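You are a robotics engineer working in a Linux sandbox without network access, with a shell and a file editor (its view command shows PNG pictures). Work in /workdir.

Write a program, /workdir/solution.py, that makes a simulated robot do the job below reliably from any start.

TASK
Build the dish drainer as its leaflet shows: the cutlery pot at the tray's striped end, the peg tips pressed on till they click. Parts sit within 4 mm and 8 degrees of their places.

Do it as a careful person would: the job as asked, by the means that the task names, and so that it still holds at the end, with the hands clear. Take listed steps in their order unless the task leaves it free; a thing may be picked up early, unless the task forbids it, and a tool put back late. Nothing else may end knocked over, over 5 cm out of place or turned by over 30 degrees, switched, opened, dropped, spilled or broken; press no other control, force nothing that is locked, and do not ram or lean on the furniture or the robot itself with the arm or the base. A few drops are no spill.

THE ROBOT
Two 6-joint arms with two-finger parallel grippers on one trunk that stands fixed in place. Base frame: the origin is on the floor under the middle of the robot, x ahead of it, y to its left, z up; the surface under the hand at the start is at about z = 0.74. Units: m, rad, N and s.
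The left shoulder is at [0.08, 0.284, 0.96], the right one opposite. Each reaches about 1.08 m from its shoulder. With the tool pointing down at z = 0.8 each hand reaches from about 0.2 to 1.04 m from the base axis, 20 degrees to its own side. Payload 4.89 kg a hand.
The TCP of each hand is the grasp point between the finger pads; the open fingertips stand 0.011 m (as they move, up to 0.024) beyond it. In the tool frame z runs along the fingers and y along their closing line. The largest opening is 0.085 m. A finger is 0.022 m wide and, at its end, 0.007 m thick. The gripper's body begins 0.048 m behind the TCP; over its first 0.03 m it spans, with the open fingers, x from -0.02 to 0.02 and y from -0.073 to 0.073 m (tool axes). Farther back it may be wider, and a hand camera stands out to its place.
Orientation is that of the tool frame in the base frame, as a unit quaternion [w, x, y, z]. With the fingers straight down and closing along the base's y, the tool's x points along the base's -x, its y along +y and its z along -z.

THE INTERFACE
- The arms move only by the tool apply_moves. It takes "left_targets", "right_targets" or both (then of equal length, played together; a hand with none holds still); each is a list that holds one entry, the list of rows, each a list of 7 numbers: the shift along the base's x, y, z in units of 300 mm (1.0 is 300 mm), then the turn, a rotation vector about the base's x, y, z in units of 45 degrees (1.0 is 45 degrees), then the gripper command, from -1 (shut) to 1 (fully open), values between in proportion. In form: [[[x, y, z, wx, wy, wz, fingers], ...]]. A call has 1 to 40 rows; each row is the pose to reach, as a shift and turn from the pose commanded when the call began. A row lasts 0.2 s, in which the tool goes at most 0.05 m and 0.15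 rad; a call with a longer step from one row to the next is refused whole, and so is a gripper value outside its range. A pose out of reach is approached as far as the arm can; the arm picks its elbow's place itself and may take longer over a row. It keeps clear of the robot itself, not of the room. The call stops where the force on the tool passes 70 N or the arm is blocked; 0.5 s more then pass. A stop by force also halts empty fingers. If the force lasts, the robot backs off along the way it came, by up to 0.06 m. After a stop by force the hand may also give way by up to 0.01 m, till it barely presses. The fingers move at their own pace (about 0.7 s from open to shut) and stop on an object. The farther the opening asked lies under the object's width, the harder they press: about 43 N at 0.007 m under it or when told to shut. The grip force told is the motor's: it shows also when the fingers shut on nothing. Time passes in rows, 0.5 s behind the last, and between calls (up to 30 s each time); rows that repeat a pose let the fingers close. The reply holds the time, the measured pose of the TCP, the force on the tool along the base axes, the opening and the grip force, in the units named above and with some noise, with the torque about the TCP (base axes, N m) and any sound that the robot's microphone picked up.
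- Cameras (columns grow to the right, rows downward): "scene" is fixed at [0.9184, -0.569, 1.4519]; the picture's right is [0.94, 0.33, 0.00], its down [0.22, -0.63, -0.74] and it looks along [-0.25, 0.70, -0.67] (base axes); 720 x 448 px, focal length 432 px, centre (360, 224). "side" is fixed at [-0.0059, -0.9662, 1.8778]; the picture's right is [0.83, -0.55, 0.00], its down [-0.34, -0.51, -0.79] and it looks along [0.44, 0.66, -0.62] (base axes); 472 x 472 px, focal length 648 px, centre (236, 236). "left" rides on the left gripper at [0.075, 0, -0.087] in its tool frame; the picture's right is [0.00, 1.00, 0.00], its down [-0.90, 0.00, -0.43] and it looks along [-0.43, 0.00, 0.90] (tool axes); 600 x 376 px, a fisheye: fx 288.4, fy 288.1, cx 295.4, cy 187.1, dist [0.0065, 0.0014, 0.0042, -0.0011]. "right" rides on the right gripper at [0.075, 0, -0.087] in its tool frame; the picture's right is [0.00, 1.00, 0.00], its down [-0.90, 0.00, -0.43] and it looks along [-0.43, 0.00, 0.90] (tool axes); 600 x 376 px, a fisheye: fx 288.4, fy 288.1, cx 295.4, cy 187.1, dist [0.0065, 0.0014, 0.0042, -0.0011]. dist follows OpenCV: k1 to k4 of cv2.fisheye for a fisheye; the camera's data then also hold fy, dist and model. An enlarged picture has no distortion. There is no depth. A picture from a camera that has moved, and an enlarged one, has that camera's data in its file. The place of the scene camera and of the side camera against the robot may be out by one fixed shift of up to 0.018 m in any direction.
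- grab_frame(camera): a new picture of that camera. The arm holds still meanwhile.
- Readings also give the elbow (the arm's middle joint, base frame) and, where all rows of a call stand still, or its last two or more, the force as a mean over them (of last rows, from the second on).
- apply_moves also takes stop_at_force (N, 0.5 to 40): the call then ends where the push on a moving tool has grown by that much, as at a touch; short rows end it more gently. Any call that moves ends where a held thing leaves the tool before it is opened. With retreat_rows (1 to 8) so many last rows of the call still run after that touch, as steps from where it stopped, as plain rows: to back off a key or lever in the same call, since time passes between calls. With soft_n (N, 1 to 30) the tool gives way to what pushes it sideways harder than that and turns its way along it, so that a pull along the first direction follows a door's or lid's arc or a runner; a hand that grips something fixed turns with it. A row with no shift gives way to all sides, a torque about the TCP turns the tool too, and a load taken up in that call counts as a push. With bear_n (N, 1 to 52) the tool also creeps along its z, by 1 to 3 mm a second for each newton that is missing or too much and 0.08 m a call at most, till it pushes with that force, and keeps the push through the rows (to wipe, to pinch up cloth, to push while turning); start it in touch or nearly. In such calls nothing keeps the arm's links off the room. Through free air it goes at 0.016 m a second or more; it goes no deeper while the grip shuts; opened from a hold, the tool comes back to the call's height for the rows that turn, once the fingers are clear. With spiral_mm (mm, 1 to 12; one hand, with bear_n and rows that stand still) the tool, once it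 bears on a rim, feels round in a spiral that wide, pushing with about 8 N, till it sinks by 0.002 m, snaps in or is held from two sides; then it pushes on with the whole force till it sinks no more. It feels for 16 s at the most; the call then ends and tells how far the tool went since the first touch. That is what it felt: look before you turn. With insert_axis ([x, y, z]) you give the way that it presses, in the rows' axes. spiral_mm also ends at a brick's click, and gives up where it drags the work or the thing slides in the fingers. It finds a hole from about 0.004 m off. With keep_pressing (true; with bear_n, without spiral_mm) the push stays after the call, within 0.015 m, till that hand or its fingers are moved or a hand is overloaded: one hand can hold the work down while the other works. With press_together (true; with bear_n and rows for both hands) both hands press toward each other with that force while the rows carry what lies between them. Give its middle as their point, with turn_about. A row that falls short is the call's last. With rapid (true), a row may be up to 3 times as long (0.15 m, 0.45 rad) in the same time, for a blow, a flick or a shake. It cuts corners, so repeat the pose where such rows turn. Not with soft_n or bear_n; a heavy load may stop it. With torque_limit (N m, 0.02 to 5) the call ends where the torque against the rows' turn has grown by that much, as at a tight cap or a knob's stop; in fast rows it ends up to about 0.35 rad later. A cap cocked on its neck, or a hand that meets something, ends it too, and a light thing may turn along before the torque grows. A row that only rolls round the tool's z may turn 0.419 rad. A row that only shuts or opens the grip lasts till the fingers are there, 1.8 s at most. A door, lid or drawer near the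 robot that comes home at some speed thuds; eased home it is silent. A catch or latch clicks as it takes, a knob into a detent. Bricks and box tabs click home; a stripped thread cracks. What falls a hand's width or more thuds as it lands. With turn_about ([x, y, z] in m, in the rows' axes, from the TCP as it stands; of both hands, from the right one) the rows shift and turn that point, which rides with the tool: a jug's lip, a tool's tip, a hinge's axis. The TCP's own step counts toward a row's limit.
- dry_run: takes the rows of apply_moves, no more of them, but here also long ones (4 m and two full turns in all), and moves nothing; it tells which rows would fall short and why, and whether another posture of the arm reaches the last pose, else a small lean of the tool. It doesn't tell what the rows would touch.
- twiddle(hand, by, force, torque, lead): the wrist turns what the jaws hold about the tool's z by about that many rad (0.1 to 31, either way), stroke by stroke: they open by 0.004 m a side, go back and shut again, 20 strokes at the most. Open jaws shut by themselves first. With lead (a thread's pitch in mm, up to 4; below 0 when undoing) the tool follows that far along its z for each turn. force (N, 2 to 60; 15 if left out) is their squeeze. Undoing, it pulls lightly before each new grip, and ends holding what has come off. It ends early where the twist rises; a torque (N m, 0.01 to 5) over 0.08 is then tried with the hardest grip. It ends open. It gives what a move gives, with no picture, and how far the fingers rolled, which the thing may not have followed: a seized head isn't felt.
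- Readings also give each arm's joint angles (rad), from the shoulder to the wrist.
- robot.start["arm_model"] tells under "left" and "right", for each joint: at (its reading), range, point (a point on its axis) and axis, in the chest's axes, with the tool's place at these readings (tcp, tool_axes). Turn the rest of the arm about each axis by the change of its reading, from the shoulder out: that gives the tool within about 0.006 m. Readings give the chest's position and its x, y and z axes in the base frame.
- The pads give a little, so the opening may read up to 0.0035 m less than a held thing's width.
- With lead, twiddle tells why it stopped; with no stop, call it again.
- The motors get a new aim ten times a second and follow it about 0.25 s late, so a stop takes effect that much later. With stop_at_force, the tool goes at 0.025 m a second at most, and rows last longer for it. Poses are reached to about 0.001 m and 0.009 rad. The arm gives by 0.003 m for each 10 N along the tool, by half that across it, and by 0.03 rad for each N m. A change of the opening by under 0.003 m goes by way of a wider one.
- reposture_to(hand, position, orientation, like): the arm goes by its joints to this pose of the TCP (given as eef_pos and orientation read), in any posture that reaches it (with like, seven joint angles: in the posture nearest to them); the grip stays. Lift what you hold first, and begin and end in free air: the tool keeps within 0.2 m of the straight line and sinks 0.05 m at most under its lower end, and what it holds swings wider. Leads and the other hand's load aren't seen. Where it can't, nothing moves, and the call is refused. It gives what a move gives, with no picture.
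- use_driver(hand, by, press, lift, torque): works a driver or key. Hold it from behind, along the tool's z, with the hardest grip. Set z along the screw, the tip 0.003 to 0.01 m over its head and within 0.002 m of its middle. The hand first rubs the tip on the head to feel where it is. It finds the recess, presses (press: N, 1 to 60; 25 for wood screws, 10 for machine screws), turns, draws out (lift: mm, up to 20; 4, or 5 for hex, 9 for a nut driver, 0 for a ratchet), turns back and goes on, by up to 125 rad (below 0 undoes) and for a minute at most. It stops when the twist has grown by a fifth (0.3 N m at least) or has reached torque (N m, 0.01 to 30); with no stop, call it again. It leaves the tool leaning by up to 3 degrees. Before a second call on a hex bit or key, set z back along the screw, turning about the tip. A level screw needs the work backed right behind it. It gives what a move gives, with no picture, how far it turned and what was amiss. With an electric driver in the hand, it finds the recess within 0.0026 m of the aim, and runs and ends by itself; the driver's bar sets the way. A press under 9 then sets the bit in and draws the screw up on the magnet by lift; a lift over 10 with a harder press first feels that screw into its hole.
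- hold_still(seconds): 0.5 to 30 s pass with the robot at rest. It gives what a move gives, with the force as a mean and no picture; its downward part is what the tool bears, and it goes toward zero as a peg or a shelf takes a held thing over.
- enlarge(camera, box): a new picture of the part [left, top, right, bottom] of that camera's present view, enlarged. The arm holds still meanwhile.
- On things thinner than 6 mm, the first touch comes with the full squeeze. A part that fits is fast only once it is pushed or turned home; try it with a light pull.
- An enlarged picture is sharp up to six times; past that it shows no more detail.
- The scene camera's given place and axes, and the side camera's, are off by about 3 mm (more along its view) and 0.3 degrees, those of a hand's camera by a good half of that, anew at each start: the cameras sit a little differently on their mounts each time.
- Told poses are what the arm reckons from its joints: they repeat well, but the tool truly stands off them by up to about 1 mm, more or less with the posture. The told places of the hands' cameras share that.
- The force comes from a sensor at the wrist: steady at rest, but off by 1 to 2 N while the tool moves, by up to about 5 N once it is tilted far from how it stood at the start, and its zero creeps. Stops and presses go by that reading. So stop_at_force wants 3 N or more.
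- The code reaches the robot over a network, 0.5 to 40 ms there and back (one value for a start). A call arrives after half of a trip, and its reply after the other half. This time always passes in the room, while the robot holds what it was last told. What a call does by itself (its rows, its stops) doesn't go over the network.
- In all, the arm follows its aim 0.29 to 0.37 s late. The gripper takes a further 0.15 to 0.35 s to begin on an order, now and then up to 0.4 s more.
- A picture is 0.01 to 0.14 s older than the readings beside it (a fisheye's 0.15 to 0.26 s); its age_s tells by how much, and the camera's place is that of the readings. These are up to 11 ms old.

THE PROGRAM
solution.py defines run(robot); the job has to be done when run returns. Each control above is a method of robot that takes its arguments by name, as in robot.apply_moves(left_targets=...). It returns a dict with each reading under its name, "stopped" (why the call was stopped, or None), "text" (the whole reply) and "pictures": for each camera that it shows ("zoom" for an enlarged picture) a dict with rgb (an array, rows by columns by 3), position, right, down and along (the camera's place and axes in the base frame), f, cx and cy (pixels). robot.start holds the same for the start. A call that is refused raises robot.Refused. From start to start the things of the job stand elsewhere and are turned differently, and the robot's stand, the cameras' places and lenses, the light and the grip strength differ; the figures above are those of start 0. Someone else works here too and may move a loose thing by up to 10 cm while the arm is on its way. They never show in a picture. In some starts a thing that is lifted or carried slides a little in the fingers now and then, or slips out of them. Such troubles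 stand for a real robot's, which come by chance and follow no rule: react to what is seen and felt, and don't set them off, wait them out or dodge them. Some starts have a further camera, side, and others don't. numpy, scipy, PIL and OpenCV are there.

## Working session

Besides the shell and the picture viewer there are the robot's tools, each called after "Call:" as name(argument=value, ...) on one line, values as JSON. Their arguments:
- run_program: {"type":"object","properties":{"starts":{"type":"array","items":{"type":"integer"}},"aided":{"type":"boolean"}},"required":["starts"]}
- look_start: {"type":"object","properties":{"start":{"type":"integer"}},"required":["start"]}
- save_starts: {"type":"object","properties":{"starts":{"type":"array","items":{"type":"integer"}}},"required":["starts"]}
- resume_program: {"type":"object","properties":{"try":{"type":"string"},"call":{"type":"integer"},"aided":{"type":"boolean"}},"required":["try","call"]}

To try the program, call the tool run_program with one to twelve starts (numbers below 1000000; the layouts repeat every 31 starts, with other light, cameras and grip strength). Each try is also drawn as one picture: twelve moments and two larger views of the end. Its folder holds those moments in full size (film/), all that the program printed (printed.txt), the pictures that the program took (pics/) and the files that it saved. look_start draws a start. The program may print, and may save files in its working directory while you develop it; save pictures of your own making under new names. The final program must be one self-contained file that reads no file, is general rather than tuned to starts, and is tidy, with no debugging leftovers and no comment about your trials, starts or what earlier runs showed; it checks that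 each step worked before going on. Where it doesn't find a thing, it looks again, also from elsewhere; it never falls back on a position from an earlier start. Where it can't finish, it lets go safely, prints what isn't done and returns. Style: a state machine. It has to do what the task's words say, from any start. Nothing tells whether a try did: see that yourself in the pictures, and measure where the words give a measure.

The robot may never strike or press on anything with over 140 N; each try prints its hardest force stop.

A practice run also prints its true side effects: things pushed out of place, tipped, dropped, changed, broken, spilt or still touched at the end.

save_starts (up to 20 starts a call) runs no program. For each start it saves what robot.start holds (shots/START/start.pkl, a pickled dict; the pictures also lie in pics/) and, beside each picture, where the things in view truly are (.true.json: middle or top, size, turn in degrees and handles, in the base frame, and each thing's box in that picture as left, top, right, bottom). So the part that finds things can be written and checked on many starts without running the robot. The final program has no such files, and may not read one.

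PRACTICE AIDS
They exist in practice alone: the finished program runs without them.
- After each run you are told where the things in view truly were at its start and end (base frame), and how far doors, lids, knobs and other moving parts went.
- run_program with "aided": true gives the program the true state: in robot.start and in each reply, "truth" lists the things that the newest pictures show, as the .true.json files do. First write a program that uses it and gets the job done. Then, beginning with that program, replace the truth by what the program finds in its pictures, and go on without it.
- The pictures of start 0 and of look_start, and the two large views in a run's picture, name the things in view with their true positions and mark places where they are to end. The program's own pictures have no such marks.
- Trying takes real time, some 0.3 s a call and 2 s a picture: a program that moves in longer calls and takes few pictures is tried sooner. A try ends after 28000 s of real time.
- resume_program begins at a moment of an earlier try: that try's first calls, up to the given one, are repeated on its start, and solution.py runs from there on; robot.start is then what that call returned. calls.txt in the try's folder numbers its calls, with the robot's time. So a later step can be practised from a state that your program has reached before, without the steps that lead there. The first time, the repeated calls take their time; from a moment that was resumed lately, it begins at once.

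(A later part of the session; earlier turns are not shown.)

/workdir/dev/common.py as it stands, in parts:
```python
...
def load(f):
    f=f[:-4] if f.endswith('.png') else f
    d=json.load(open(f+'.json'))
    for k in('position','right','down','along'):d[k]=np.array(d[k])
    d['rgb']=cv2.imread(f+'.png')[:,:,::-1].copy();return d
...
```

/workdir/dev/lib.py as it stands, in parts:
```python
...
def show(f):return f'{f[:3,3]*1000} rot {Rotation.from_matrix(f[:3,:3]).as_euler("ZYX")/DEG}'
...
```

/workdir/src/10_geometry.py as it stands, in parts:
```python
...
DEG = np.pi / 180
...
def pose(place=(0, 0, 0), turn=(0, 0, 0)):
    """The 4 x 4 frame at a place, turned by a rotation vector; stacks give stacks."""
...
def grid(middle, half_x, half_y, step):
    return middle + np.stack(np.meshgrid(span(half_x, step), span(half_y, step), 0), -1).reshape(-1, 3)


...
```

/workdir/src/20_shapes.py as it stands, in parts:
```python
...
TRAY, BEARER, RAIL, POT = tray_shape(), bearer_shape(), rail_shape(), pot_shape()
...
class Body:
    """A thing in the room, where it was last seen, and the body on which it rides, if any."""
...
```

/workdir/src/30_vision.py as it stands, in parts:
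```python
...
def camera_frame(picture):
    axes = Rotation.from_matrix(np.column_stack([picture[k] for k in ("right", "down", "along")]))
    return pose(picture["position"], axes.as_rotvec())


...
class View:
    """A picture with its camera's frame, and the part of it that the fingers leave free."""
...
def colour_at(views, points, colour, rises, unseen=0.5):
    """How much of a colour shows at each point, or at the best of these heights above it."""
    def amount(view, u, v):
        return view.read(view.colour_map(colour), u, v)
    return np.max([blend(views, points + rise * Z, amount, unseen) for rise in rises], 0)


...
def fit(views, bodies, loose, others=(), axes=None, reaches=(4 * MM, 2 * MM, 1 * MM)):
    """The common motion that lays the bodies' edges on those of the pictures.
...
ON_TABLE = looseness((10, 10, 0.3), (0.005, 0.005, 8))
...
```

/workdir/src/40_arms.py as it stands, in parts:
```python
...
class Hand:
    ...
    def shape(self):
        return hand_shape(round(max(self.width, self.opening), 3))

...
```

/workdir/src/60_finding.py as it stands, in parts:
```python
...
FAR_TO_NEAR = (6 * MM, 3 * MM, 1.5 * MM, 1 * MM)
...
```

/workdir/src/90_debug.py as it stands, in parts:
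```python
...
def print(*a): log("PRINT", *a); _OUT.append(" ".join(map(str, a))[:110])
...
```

View /workdir/view/a.png

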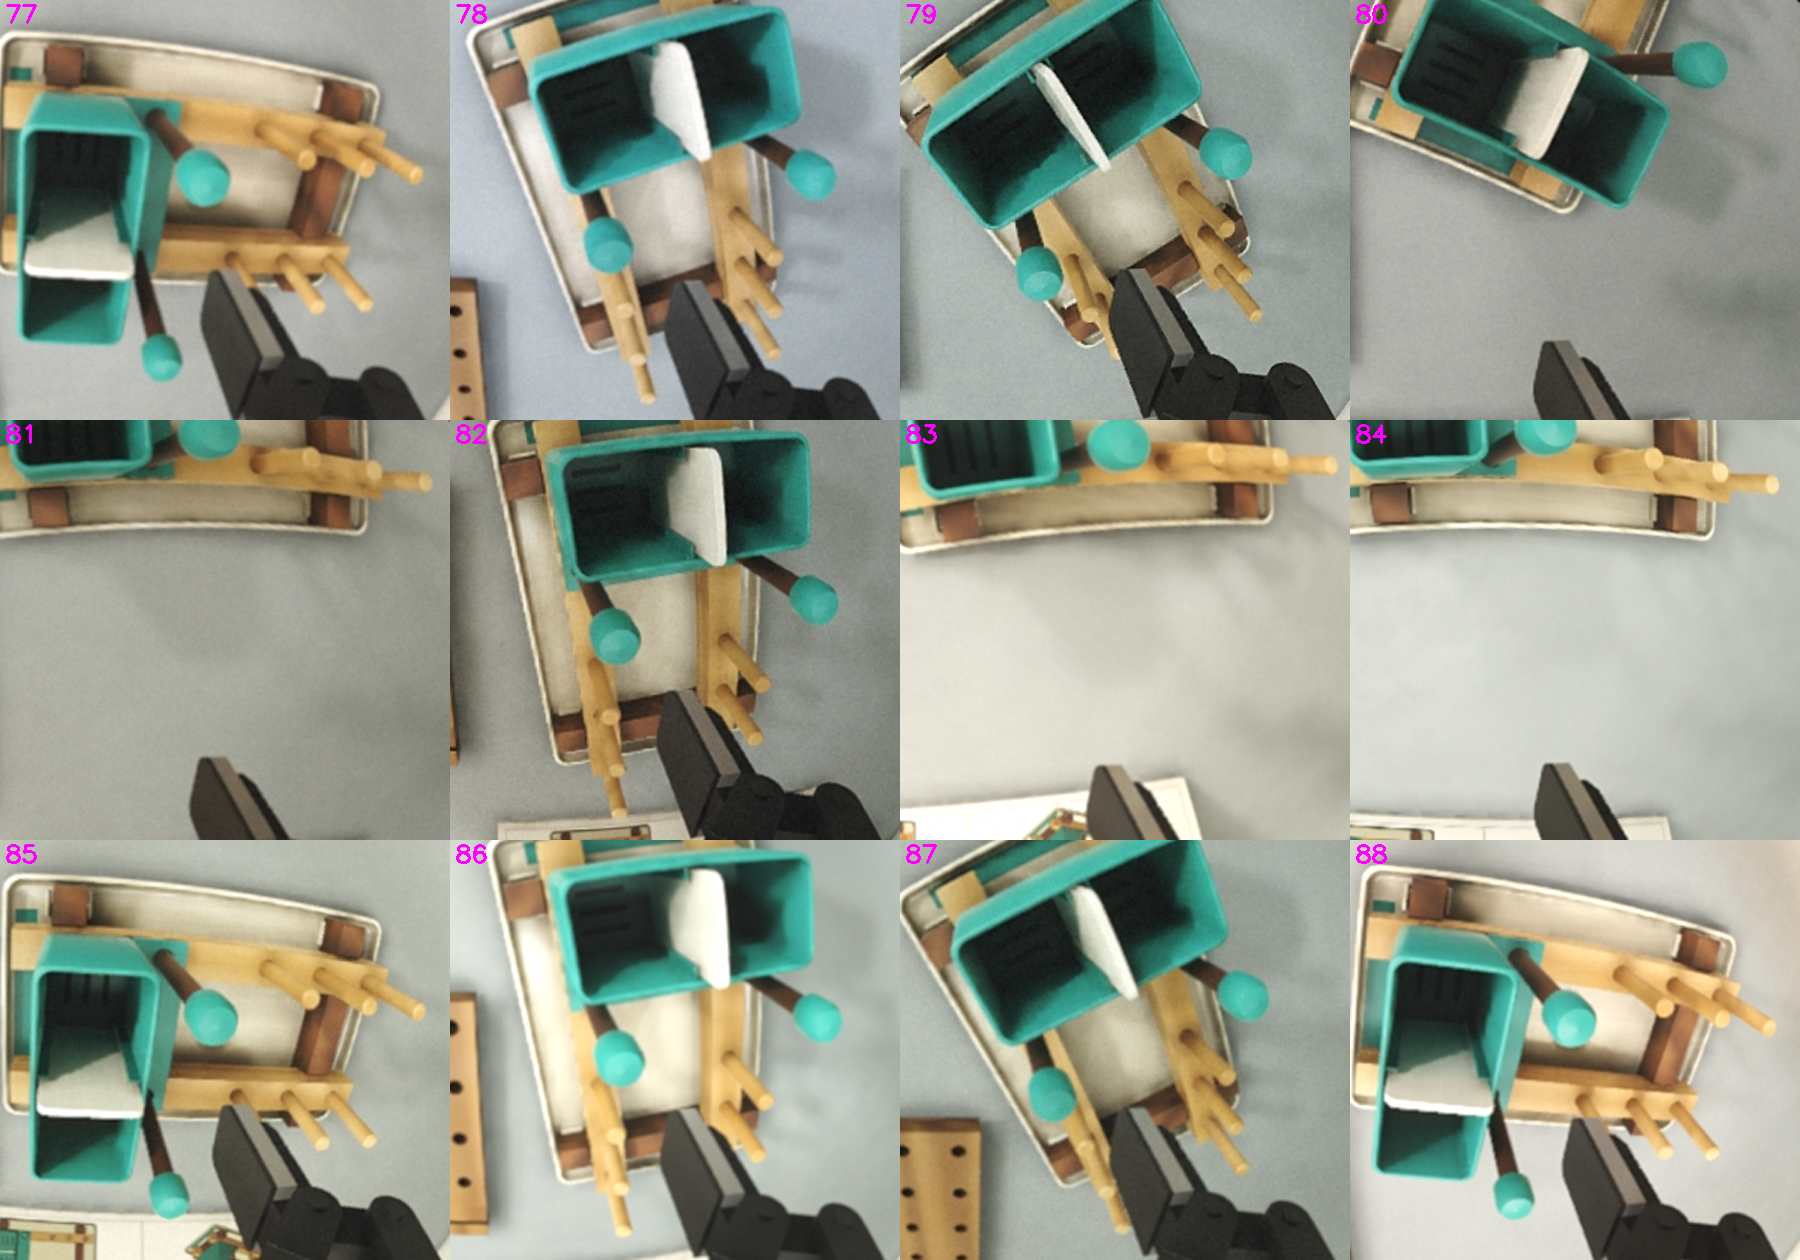

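```bash
cd /workdir/dev && cat > bias.py <<'E'
import numpy as np,sys,collections
np.set_printoptions(precision=1,suppress=True,linewidth=200)
N={'B':[(105,0),(-105,0)],'R':[(0,50),(0,-50)],'S':[(x,y) for x in(-30,-75,-120) for y in(50,-50)],'L':[(45,50),(45,-50)],'P':[(75.5,0)],'D':[(92,0)],'T':[(45,50),(45,-50)]}
A=collections.defaultdict(list)
for l in open(sys.argv[1]):
    w=l.split();tx,ty,ta=map(float,w[1].split(','));a=np.radians(ta);R=np.array([[np.cos(a),np.sin(a)],[-np.sin(a),np.cos(a)]]);o=collections.defaultdict(list)
    for x in w[2:]:
        if x in N:k=x;continue
        v=list(map(float,x.split(',')));p=R@(np.array(v[:2])-(tx,ty));d=min((p-n for n in N[k]),key=np.linalg.norm);o[k].append(d);A[k].append(np.r_[d,R.T@d])
    print(w[0],ta,*['%s%s'%(k,np.mean(v,0)) for k,v in o.items()])
for k,v in A.items():print(k,'tray xy, base xy: mean',np.mean(v,0),'sd',np.std(v,0))
E
python bias.py end019.txt
python - <<'E'
import glob,cv2,numpy as np
ims=[]
for s in (80,81,83,84):
    f=sorted(glob.glob(f'/workdir/runs/019_start{s}/pics/*_right.png'))[-4];im=cv2.imread(f);cv2.putText(im,str(s),(50,22),0,0.8,(255,0,255),2);ims.append(im)
cv2.imwrite('/workdir/view/a.png',np.vstack([np.hstack(ims[:2]),np.hstack(ims[2:])]))
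E
ls ../runs/019_start83/film; awk '{print $1,$2,$4}' ../runs/019_start77/calls.txt | awk '$3=="grab_frame"{printf "%s(%s) ",$1,$2}' | fold -w 200
```

```text
77 -94.0 B[-0.6  1. ] R[-0.5  0.5] S[-0.7  0.2] L[0.  1.1] P[-0.4  1.2] D[-0.9  1.4] T[0.5 1.1]
78 -160.0 B[-0.8  0.8] R[-0.8  0.8] S[-0.6  1.8] L[-1.  1.] P[-2.1 -0.1] D[-1.5  0.1] T[-1.1  1. ]
79 -144.0 B[-0.2  1.4] R[-0.2  1.4] S[-0.1  1.2] L[0.2 1.8] P[0.7 2.8] D[-0.   2.4] T[0.5 2.1]
80 -22.0 B[ 1.1 -0.1] R[1.6 0.1] S[ 1.3 -0.1] L[ 1.4 -0.1] P[2.1 0.1] D[2.7 0.5] T[ 1.2 -0.3]
81 -85.0 B[0.5 0.5] R[-0.5  0. ] S[-0.4  0.4] L[-0.3  0.1] P[-1.2  0.5] D[-1.6  0.1] T[-0.2 -0.1]
82 -169.0 B[-0.9  0.7] R[-0.8  1.2] S[-0.5  0.9] L[-0.4  1.5] P[0.2 1.6] D[-0.2  0.5] T[-0.4  1.6]
83 -81.0 B[-0.4  0.6] R[-0.9  0.7] S[-0.8 -0.5] L[-0.7  1.6] P[-0.2  2.3] D[-0.4  2.7] T[-1.4  1.8]
84 -87.0 B[ 1.  -0.6] R[ 0.5 -0. ] S[0.8 0.4] L[ 1.  -0.9] P[ 0.6 -1. ] D[0.1 0.2] T[ 1.4 -1.5]
85 -93.0 B[-0.1  1.5] R[-0.1  2. ] S[-0.5  2. ] L[-0.1  2.4] P[-0.5  1.9] D[-1.   1.8] T[0.3 2.4]
86 -168.0 B[0. 0.] R[0. 0.] S[0.1 0.2] L[ 0.4 -0.4] P[ 0.  -0.7] D[-1.2 -0.9] T[ 0.3 -0.3]
87 -152.0 B[-0.7 -0.2] R[-0.2 -0.4] S[-0.3 -0.7] L[-0.5 -0.4] P[ 0.1 -0.6] D[-1.6 -0.5] T[ 0.7 -0.4]
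88 -97.0 B[0. 0.] R[-0.1  0.5] S[0.4 0.2] L[0.2 1. ] P[-0.1  1.2] D[-0.5  1.2] T[0.3 1.2]
B tray xy, base xy: mean [-0.1  0.5  0.6 -0.2] sd [0.7 0.9 0.8 0.6]
R tray xy, base xy: mean [-0.2  0.6  0.7 -0.1] sd [0.7 0.7 0.7 0.7]
S tray xy, base xy: mean [-0.1  0.5  0.5 -0.2] sd [0.8 0.9 0.8 0.8]
L tray xy, base xy: mean [ 0.   0.7  0.8 -0.3] sd [0.8 1.  0.9 0.8]
P tray xy, base xy: mean [-0.1  0.8  0.9 -0.1] sd [1.  1.2 1.  1.1]
D tray xy, base xy: mean [-0.5  0.8  1.3  0.4] sd [1.1 1.1 0.8 0.9]
T tray xy, base xy: mean [ 0.2  0.7  0.6 -0.5] sd [0.8 1.2 1.  0.9]
00_0s.png
01_31s.png
02_81s.png
03_107s.png
04_137s.png
05_174s.png
06_239s.png
07_297s.png
08_396s.png
09_497s.png
10_616s.png
11_723s.png
1(0.1) 2(0.1) 18(27.7) 20(31.2) 22(34.7) 25(43.5) 27(47.0) 29(50.5) 31(72.9) 39(83.9) 42(88.8) 50(100.8) 59(114.1) 62(120.1) 71(134.6) 80(146.8) 84(155.2) 92(167.1) 101(181.6) 105(188.3) 113(201.5) 12
2(216.1) 125(221.5) 133(239.1) 139(252.2) 147(264.6) 156(277.7) 159(282.1) 167(294.5) 176(307.6) 179(312.6) 188(329.6) 198(347.5) 202(356.8) 210(369.4) 219(382.6) 222(388.0) 230(401.1) 239(414.4) 242(
423.5) 250(436.8) 259(452.1) 262(457.9) 270(471.6) 279(484.4) 282(489.2) 291(503.8) 300(516.7) 303(521.1) 312(536.0) 321(549.5) 324(557.3) 332(570.7) 341(583.6) 344(587.9) 353(603.2) 362(619.2) 368(63
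1.4) 370(634.6) 372(638.0) 374(641.4) 376(644.8) 384(666.4) 386(669.7) 388(673.2) 390(676.5) 392(679.7) 400(725.1) 402(725.2) 405(733.1) 413(746.8) 422(759.9) 426(765.6) 428(768.9) 430(772.4) 432(775.
8) 434(779.1) 
```

View /workdir/view/a.png

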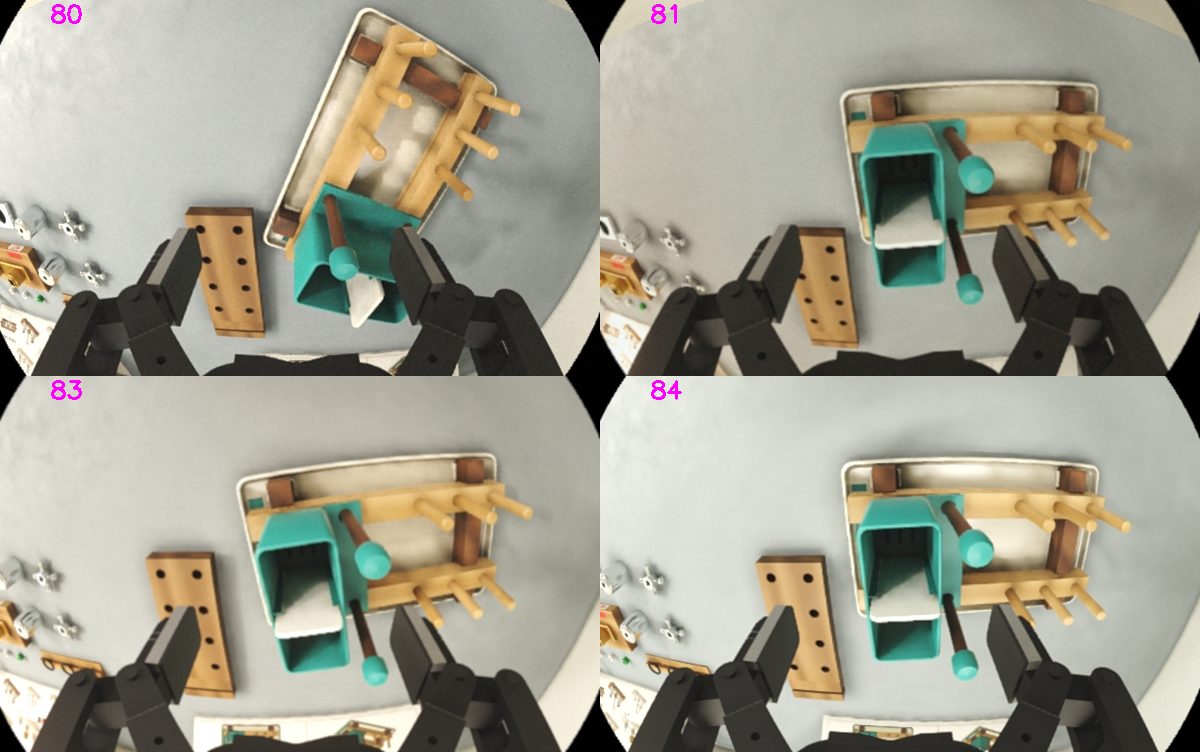

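```bash
cd /workdir/runs && ls 019_start77/pics/*.png | xargs -n1 basename | tail -32 | tr '\n' ' '; echo; ls 019_start83/pics/*.png | xargs -n1 basename | sed -n 72,112p | tr '\n' ' '
```

```text
411_right.png 413_right.png 415_right.png 417_right.png 419_right.png 422_zoom.png 424_zoom.png 426_zoom.png 428_right.png 430_right.png 432_right.png 434_right.png 436_right.png 439_zoom.png 441_zoom.png 443_zoom.png 445_right.png 446_zoom.png 447_right.png 448_zoom.png 450_right.png 451_zoom.png 457_zoom.png 458_right.png 459_zoom.png 468_right.png 469_zoom.png 472_right.png 474_right.png 476_right.png 478_right.png 480_right.png 
216_right.png 217_zoom.png 227_right.png 228_zoom.png 230_right.png 231_zoom.png 237_right.png 239_right.png 241_right.png 243_right.png 245_right.png 248_zoom.png 250_zoom.png 252_zoom.png 254_right.png 255_zoom.png 262_zoom.png 263_right.png 264_zoom.png 272_right.png 273_zoom.png 275_right.png 276_zoom.png 283_zoom.png 284_right.png 285_zoom.png 293_right.png 294_zoom.png 297_right.png 298_zoom.png 304_zoom.png 305_right.png 306_zoom.png 315_right.png 316_zoom.png 319_right.png 320_zoom.png 327_zoom.png 328_right.png 329_zoom.png 338_right.png 
```

```bash
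cd /workdir/runs && python - <<'E'
import glob,cv2,numpy as np
def L(f):
    im=cv2.imread(f);im=cv2.resize(im,(int(im.shape[1]*376/im.shape[0]),376));im=np.pad(im,((0,0),(0,max(0,605-im.shape[1])),(0,0)))[:,:605].copy();cv2.putText(im,f[4:],(50,22),0,0.6,(255,0,255),2);return im
a=sorted(glob.glob('019_start77/pics/*.png'));i=a.index('019_start77/pics/411_right.png')
r1=[L(a[i-2]),L(a[i-1]),L(a[i])]
r2=[L('019_start83/film/07_297s.png'),L('019_start83/pics/227_right.png'),L('019_start83/pics/230_right.png')]
r3=[L('019_start83/film/08_396s.png'),L('019_start83/pics/228_zoom.png'),L('019_start83/pics/231_zoom.png')]
cv2.imwrite('/workdir/view/a.png',np.vstack([np.hstack(r) for r in(r1,r2,r3)]))
E
```

```text
(no output)
```

View /workdir/view/a.png

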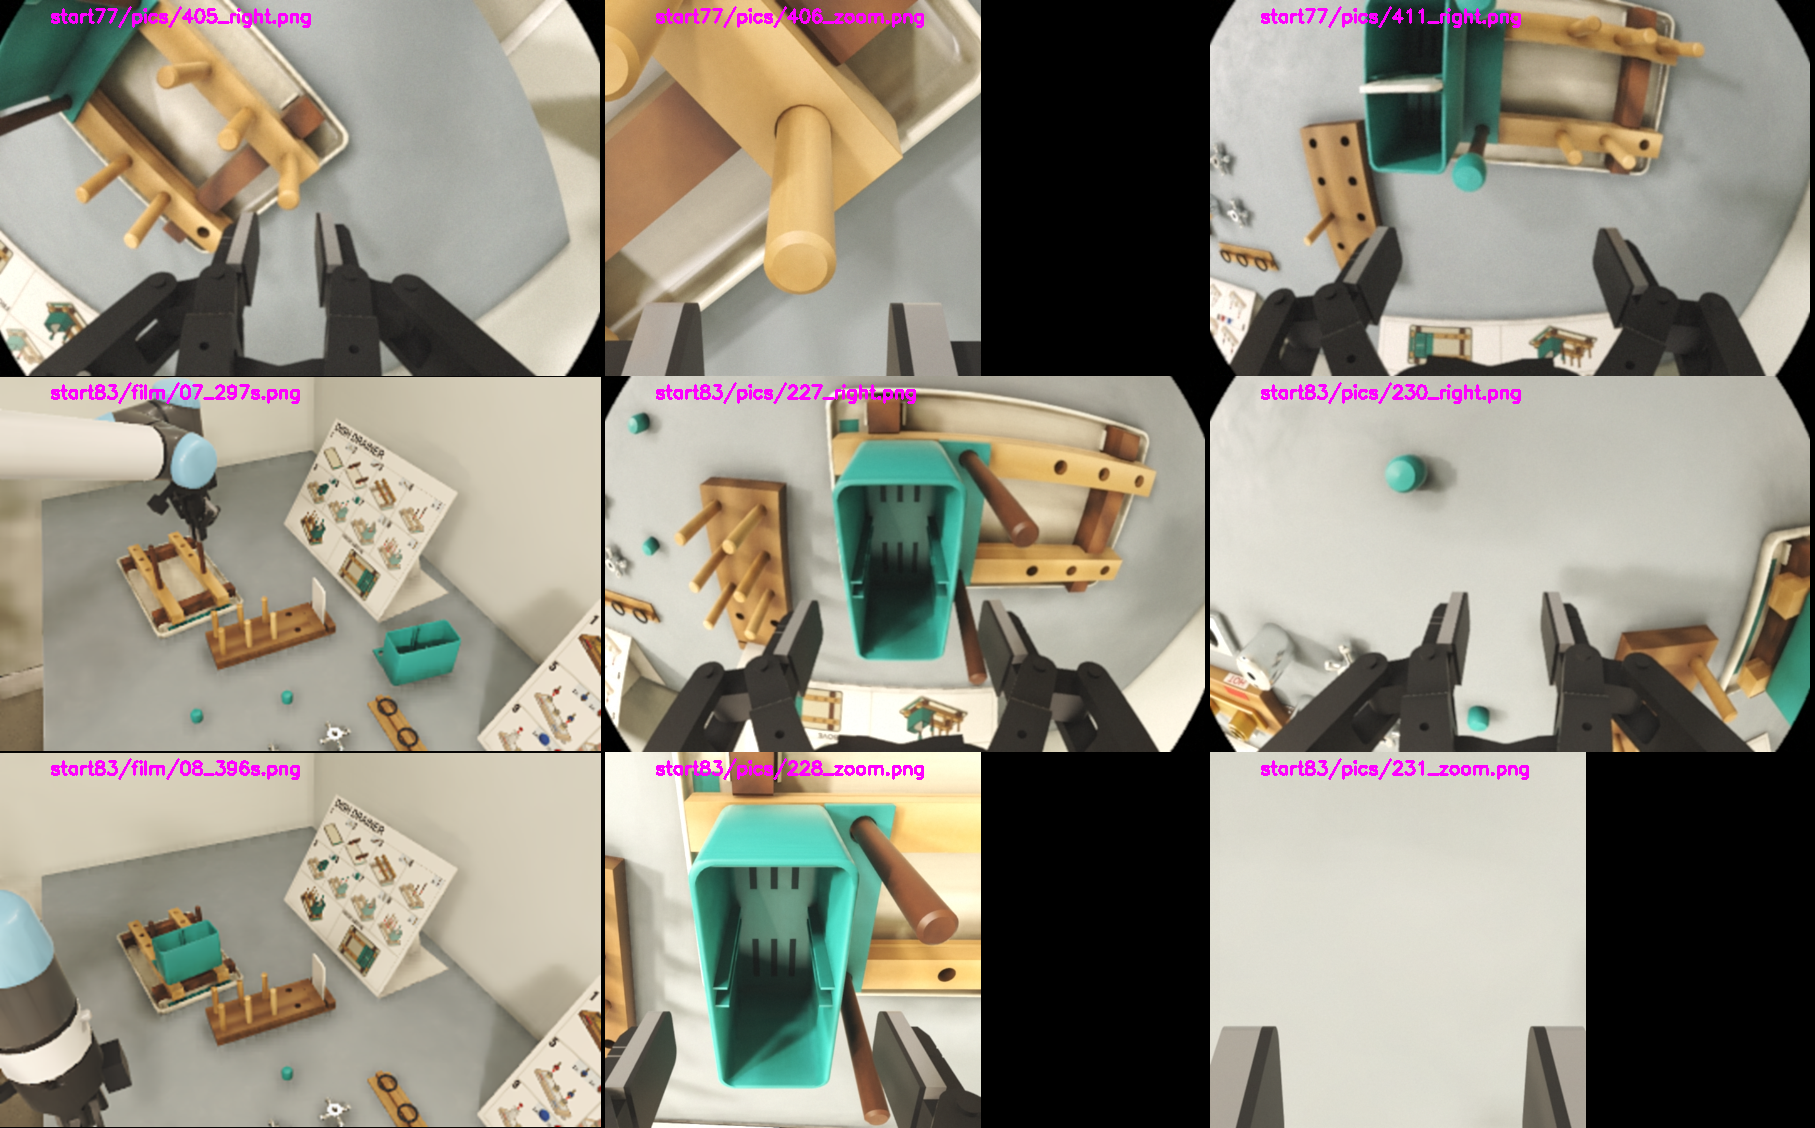

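```bash
cd /workdir/dev && cat > chk.py <<'E'
from lib import *
def V(f):
    j=json.load(open(f[:-3]+'json'));j['rgb']=cv2.imread(f)[:,:,::-1].copy();return View(j,camera_frame(j))
T=pose((0.592,0.051,0.74),-94*DEG*Z)
G=[Body(TRAY,T)]+[Body(BEARER,T@pose((0.105*e,0,0.004),np.pi/2*Z)) for e in(-1,1)]+[Body(RAIL,T@pose((0,0.05*e,0.016))) for e in(-1,1)]+[Body(POT,T@pose((0.092,0,0.042)))]
fs=[f for f in sorted(glob.glob('/workdir/runs/019_start77/pics/*_right.png')) if 335<int(f.split('/')[-1][:3])<470]
for f in fs:
    v=V(f);r=fit([v],G,ON_TABLE,reaches=FAR_TO_NEAR)
    if r.seen>150 and r.share>0.6:print(f[-13:],'%.2f'%r.share,r.seen,show(r.motion@T))
print('83 tips')
fs=sorted(glob.glob('/workdir/runs/019_start83/pics/*_right.png'))
for f in fs[1:5]+[f for f in fs if f[-13:-10] in('227','230')]+fs[5:8]:
    v=V(f);P=grid(np.array([0.62,-0.38,0.75]),0.12,0.12,0.002);c=colour_at([v],P,'teal',[0],0);Q=P[(c>0.8)&(P[:,0]<0.68)]
    if len(Q):print(f[-13:],len(Q),Q.mean(0)*1000)
E
OMP_NUM_THREADS=1 python chk.py
```

```text
339_right.png 0.89 622 [592.9   47.35 741.13] rot [-93.85   0.    -0.  ]
342_right.png 0.89 349 [592.02  47.95 740.66] rot [-93.87   0.     0.  ]
352_right.png 0.78 678 [593.88  47.47 741.39] rot [-93.88   0.     0.  ]
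361_right.png 0.76 711 [593.92  47.42 741.31] rot [-93.82   0.     0.  ]
365_right.png 0.92 199 [591.57  48.44 740.19] rot [-94.04  -0.     0.  ]
373_right.png 0.80 513 [592.88  47.67 741.03] rot [-93.82   0.     0.  ]
382_right.png 0.79 566 [592.96  47.68 740.93] rot [-93.83   0.     0.  ]
386_right.png 0.78 394 [592.04  49.02 740.29] rot [-93.99   0.    -0.  ]
395_right.png 0.82 585 [593.74  47.48 741.28] rot [-93.86   0.     0.  ]
405_right.png 0.79 620 [594.07  47.39 741.15] rot [-93.86   0.     0.  ]
411_right.png 0.71 747 [591.28  47.16 740.89] rot [-93.9   0.    0. ]
413_right.png 0.80 945 [591.04  46.85 741.07] rot [-93.89   0.     0.  ]
415_right.png 0.79 516 [591.38  47.94 740.58] rot [-94.05   0.     0.  ]
417_right.png 0.85 392 [591.37  47.65 740.05] rot [-93.85   0.    -0.  ]
419_right.png 0.76 842 [591.53  47.07 740.65] rot [-93.83   0.     0.  ]
428_right.png 0.79 789 [591.05  47.18 740.85] rot [-93.92   0.     0.  ]
430_right.png 0.77 859 [591.69  46.73 740.94] rot [-93.84   0.     0.  ]
432_right.png 0.81 461 [591.13  47.58 740.61] rot [-93.88   0.     0.  ]
434_right.png 0.75 713 [591.6   46.54 740.65] rot [-93.79  -0.     0.  ]
436_right.png 0.71 860 [592.29  46.05 740.21] rot [-93.86  -0.     0.  ]
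445_right.png 0.78 636 [594.08  47.41 741.2 ] rot [-93.85   0.     0.  ]
447_right.png 0.77 636 [594.08  47.42 741.19] rot [-93.84   0.     0.  ]
450_right.png 0.77 223 [591.22  49.47 740.  ] rot [-94.02   0.    -0.  ]
458_right.png 0.83 432 [593.13  47.45 740.68] rot [-93.86   0.     0.  ]
468_right.png 0.75 492 [592.81  47.47 740.7 ] rot [-93.86   0.     0.  ]
83 tips
002_right.png 91 [ 573.27 -313.52  750.  ]
021_right.png 124 [ 574.16 -313.27  750.  ]
024_right.png 87 [ 573.43 -313.17  750.  ]
227_right.png 141 [ 573.96 -313.49  750.  ]
230_right.png 96 [ 516.77 -368.12  750.  ]
171_right.png 128 [ 573.87 -312.44  750.  ]
181_right.png 135 [ 574.   -313.08  750.  ]
```

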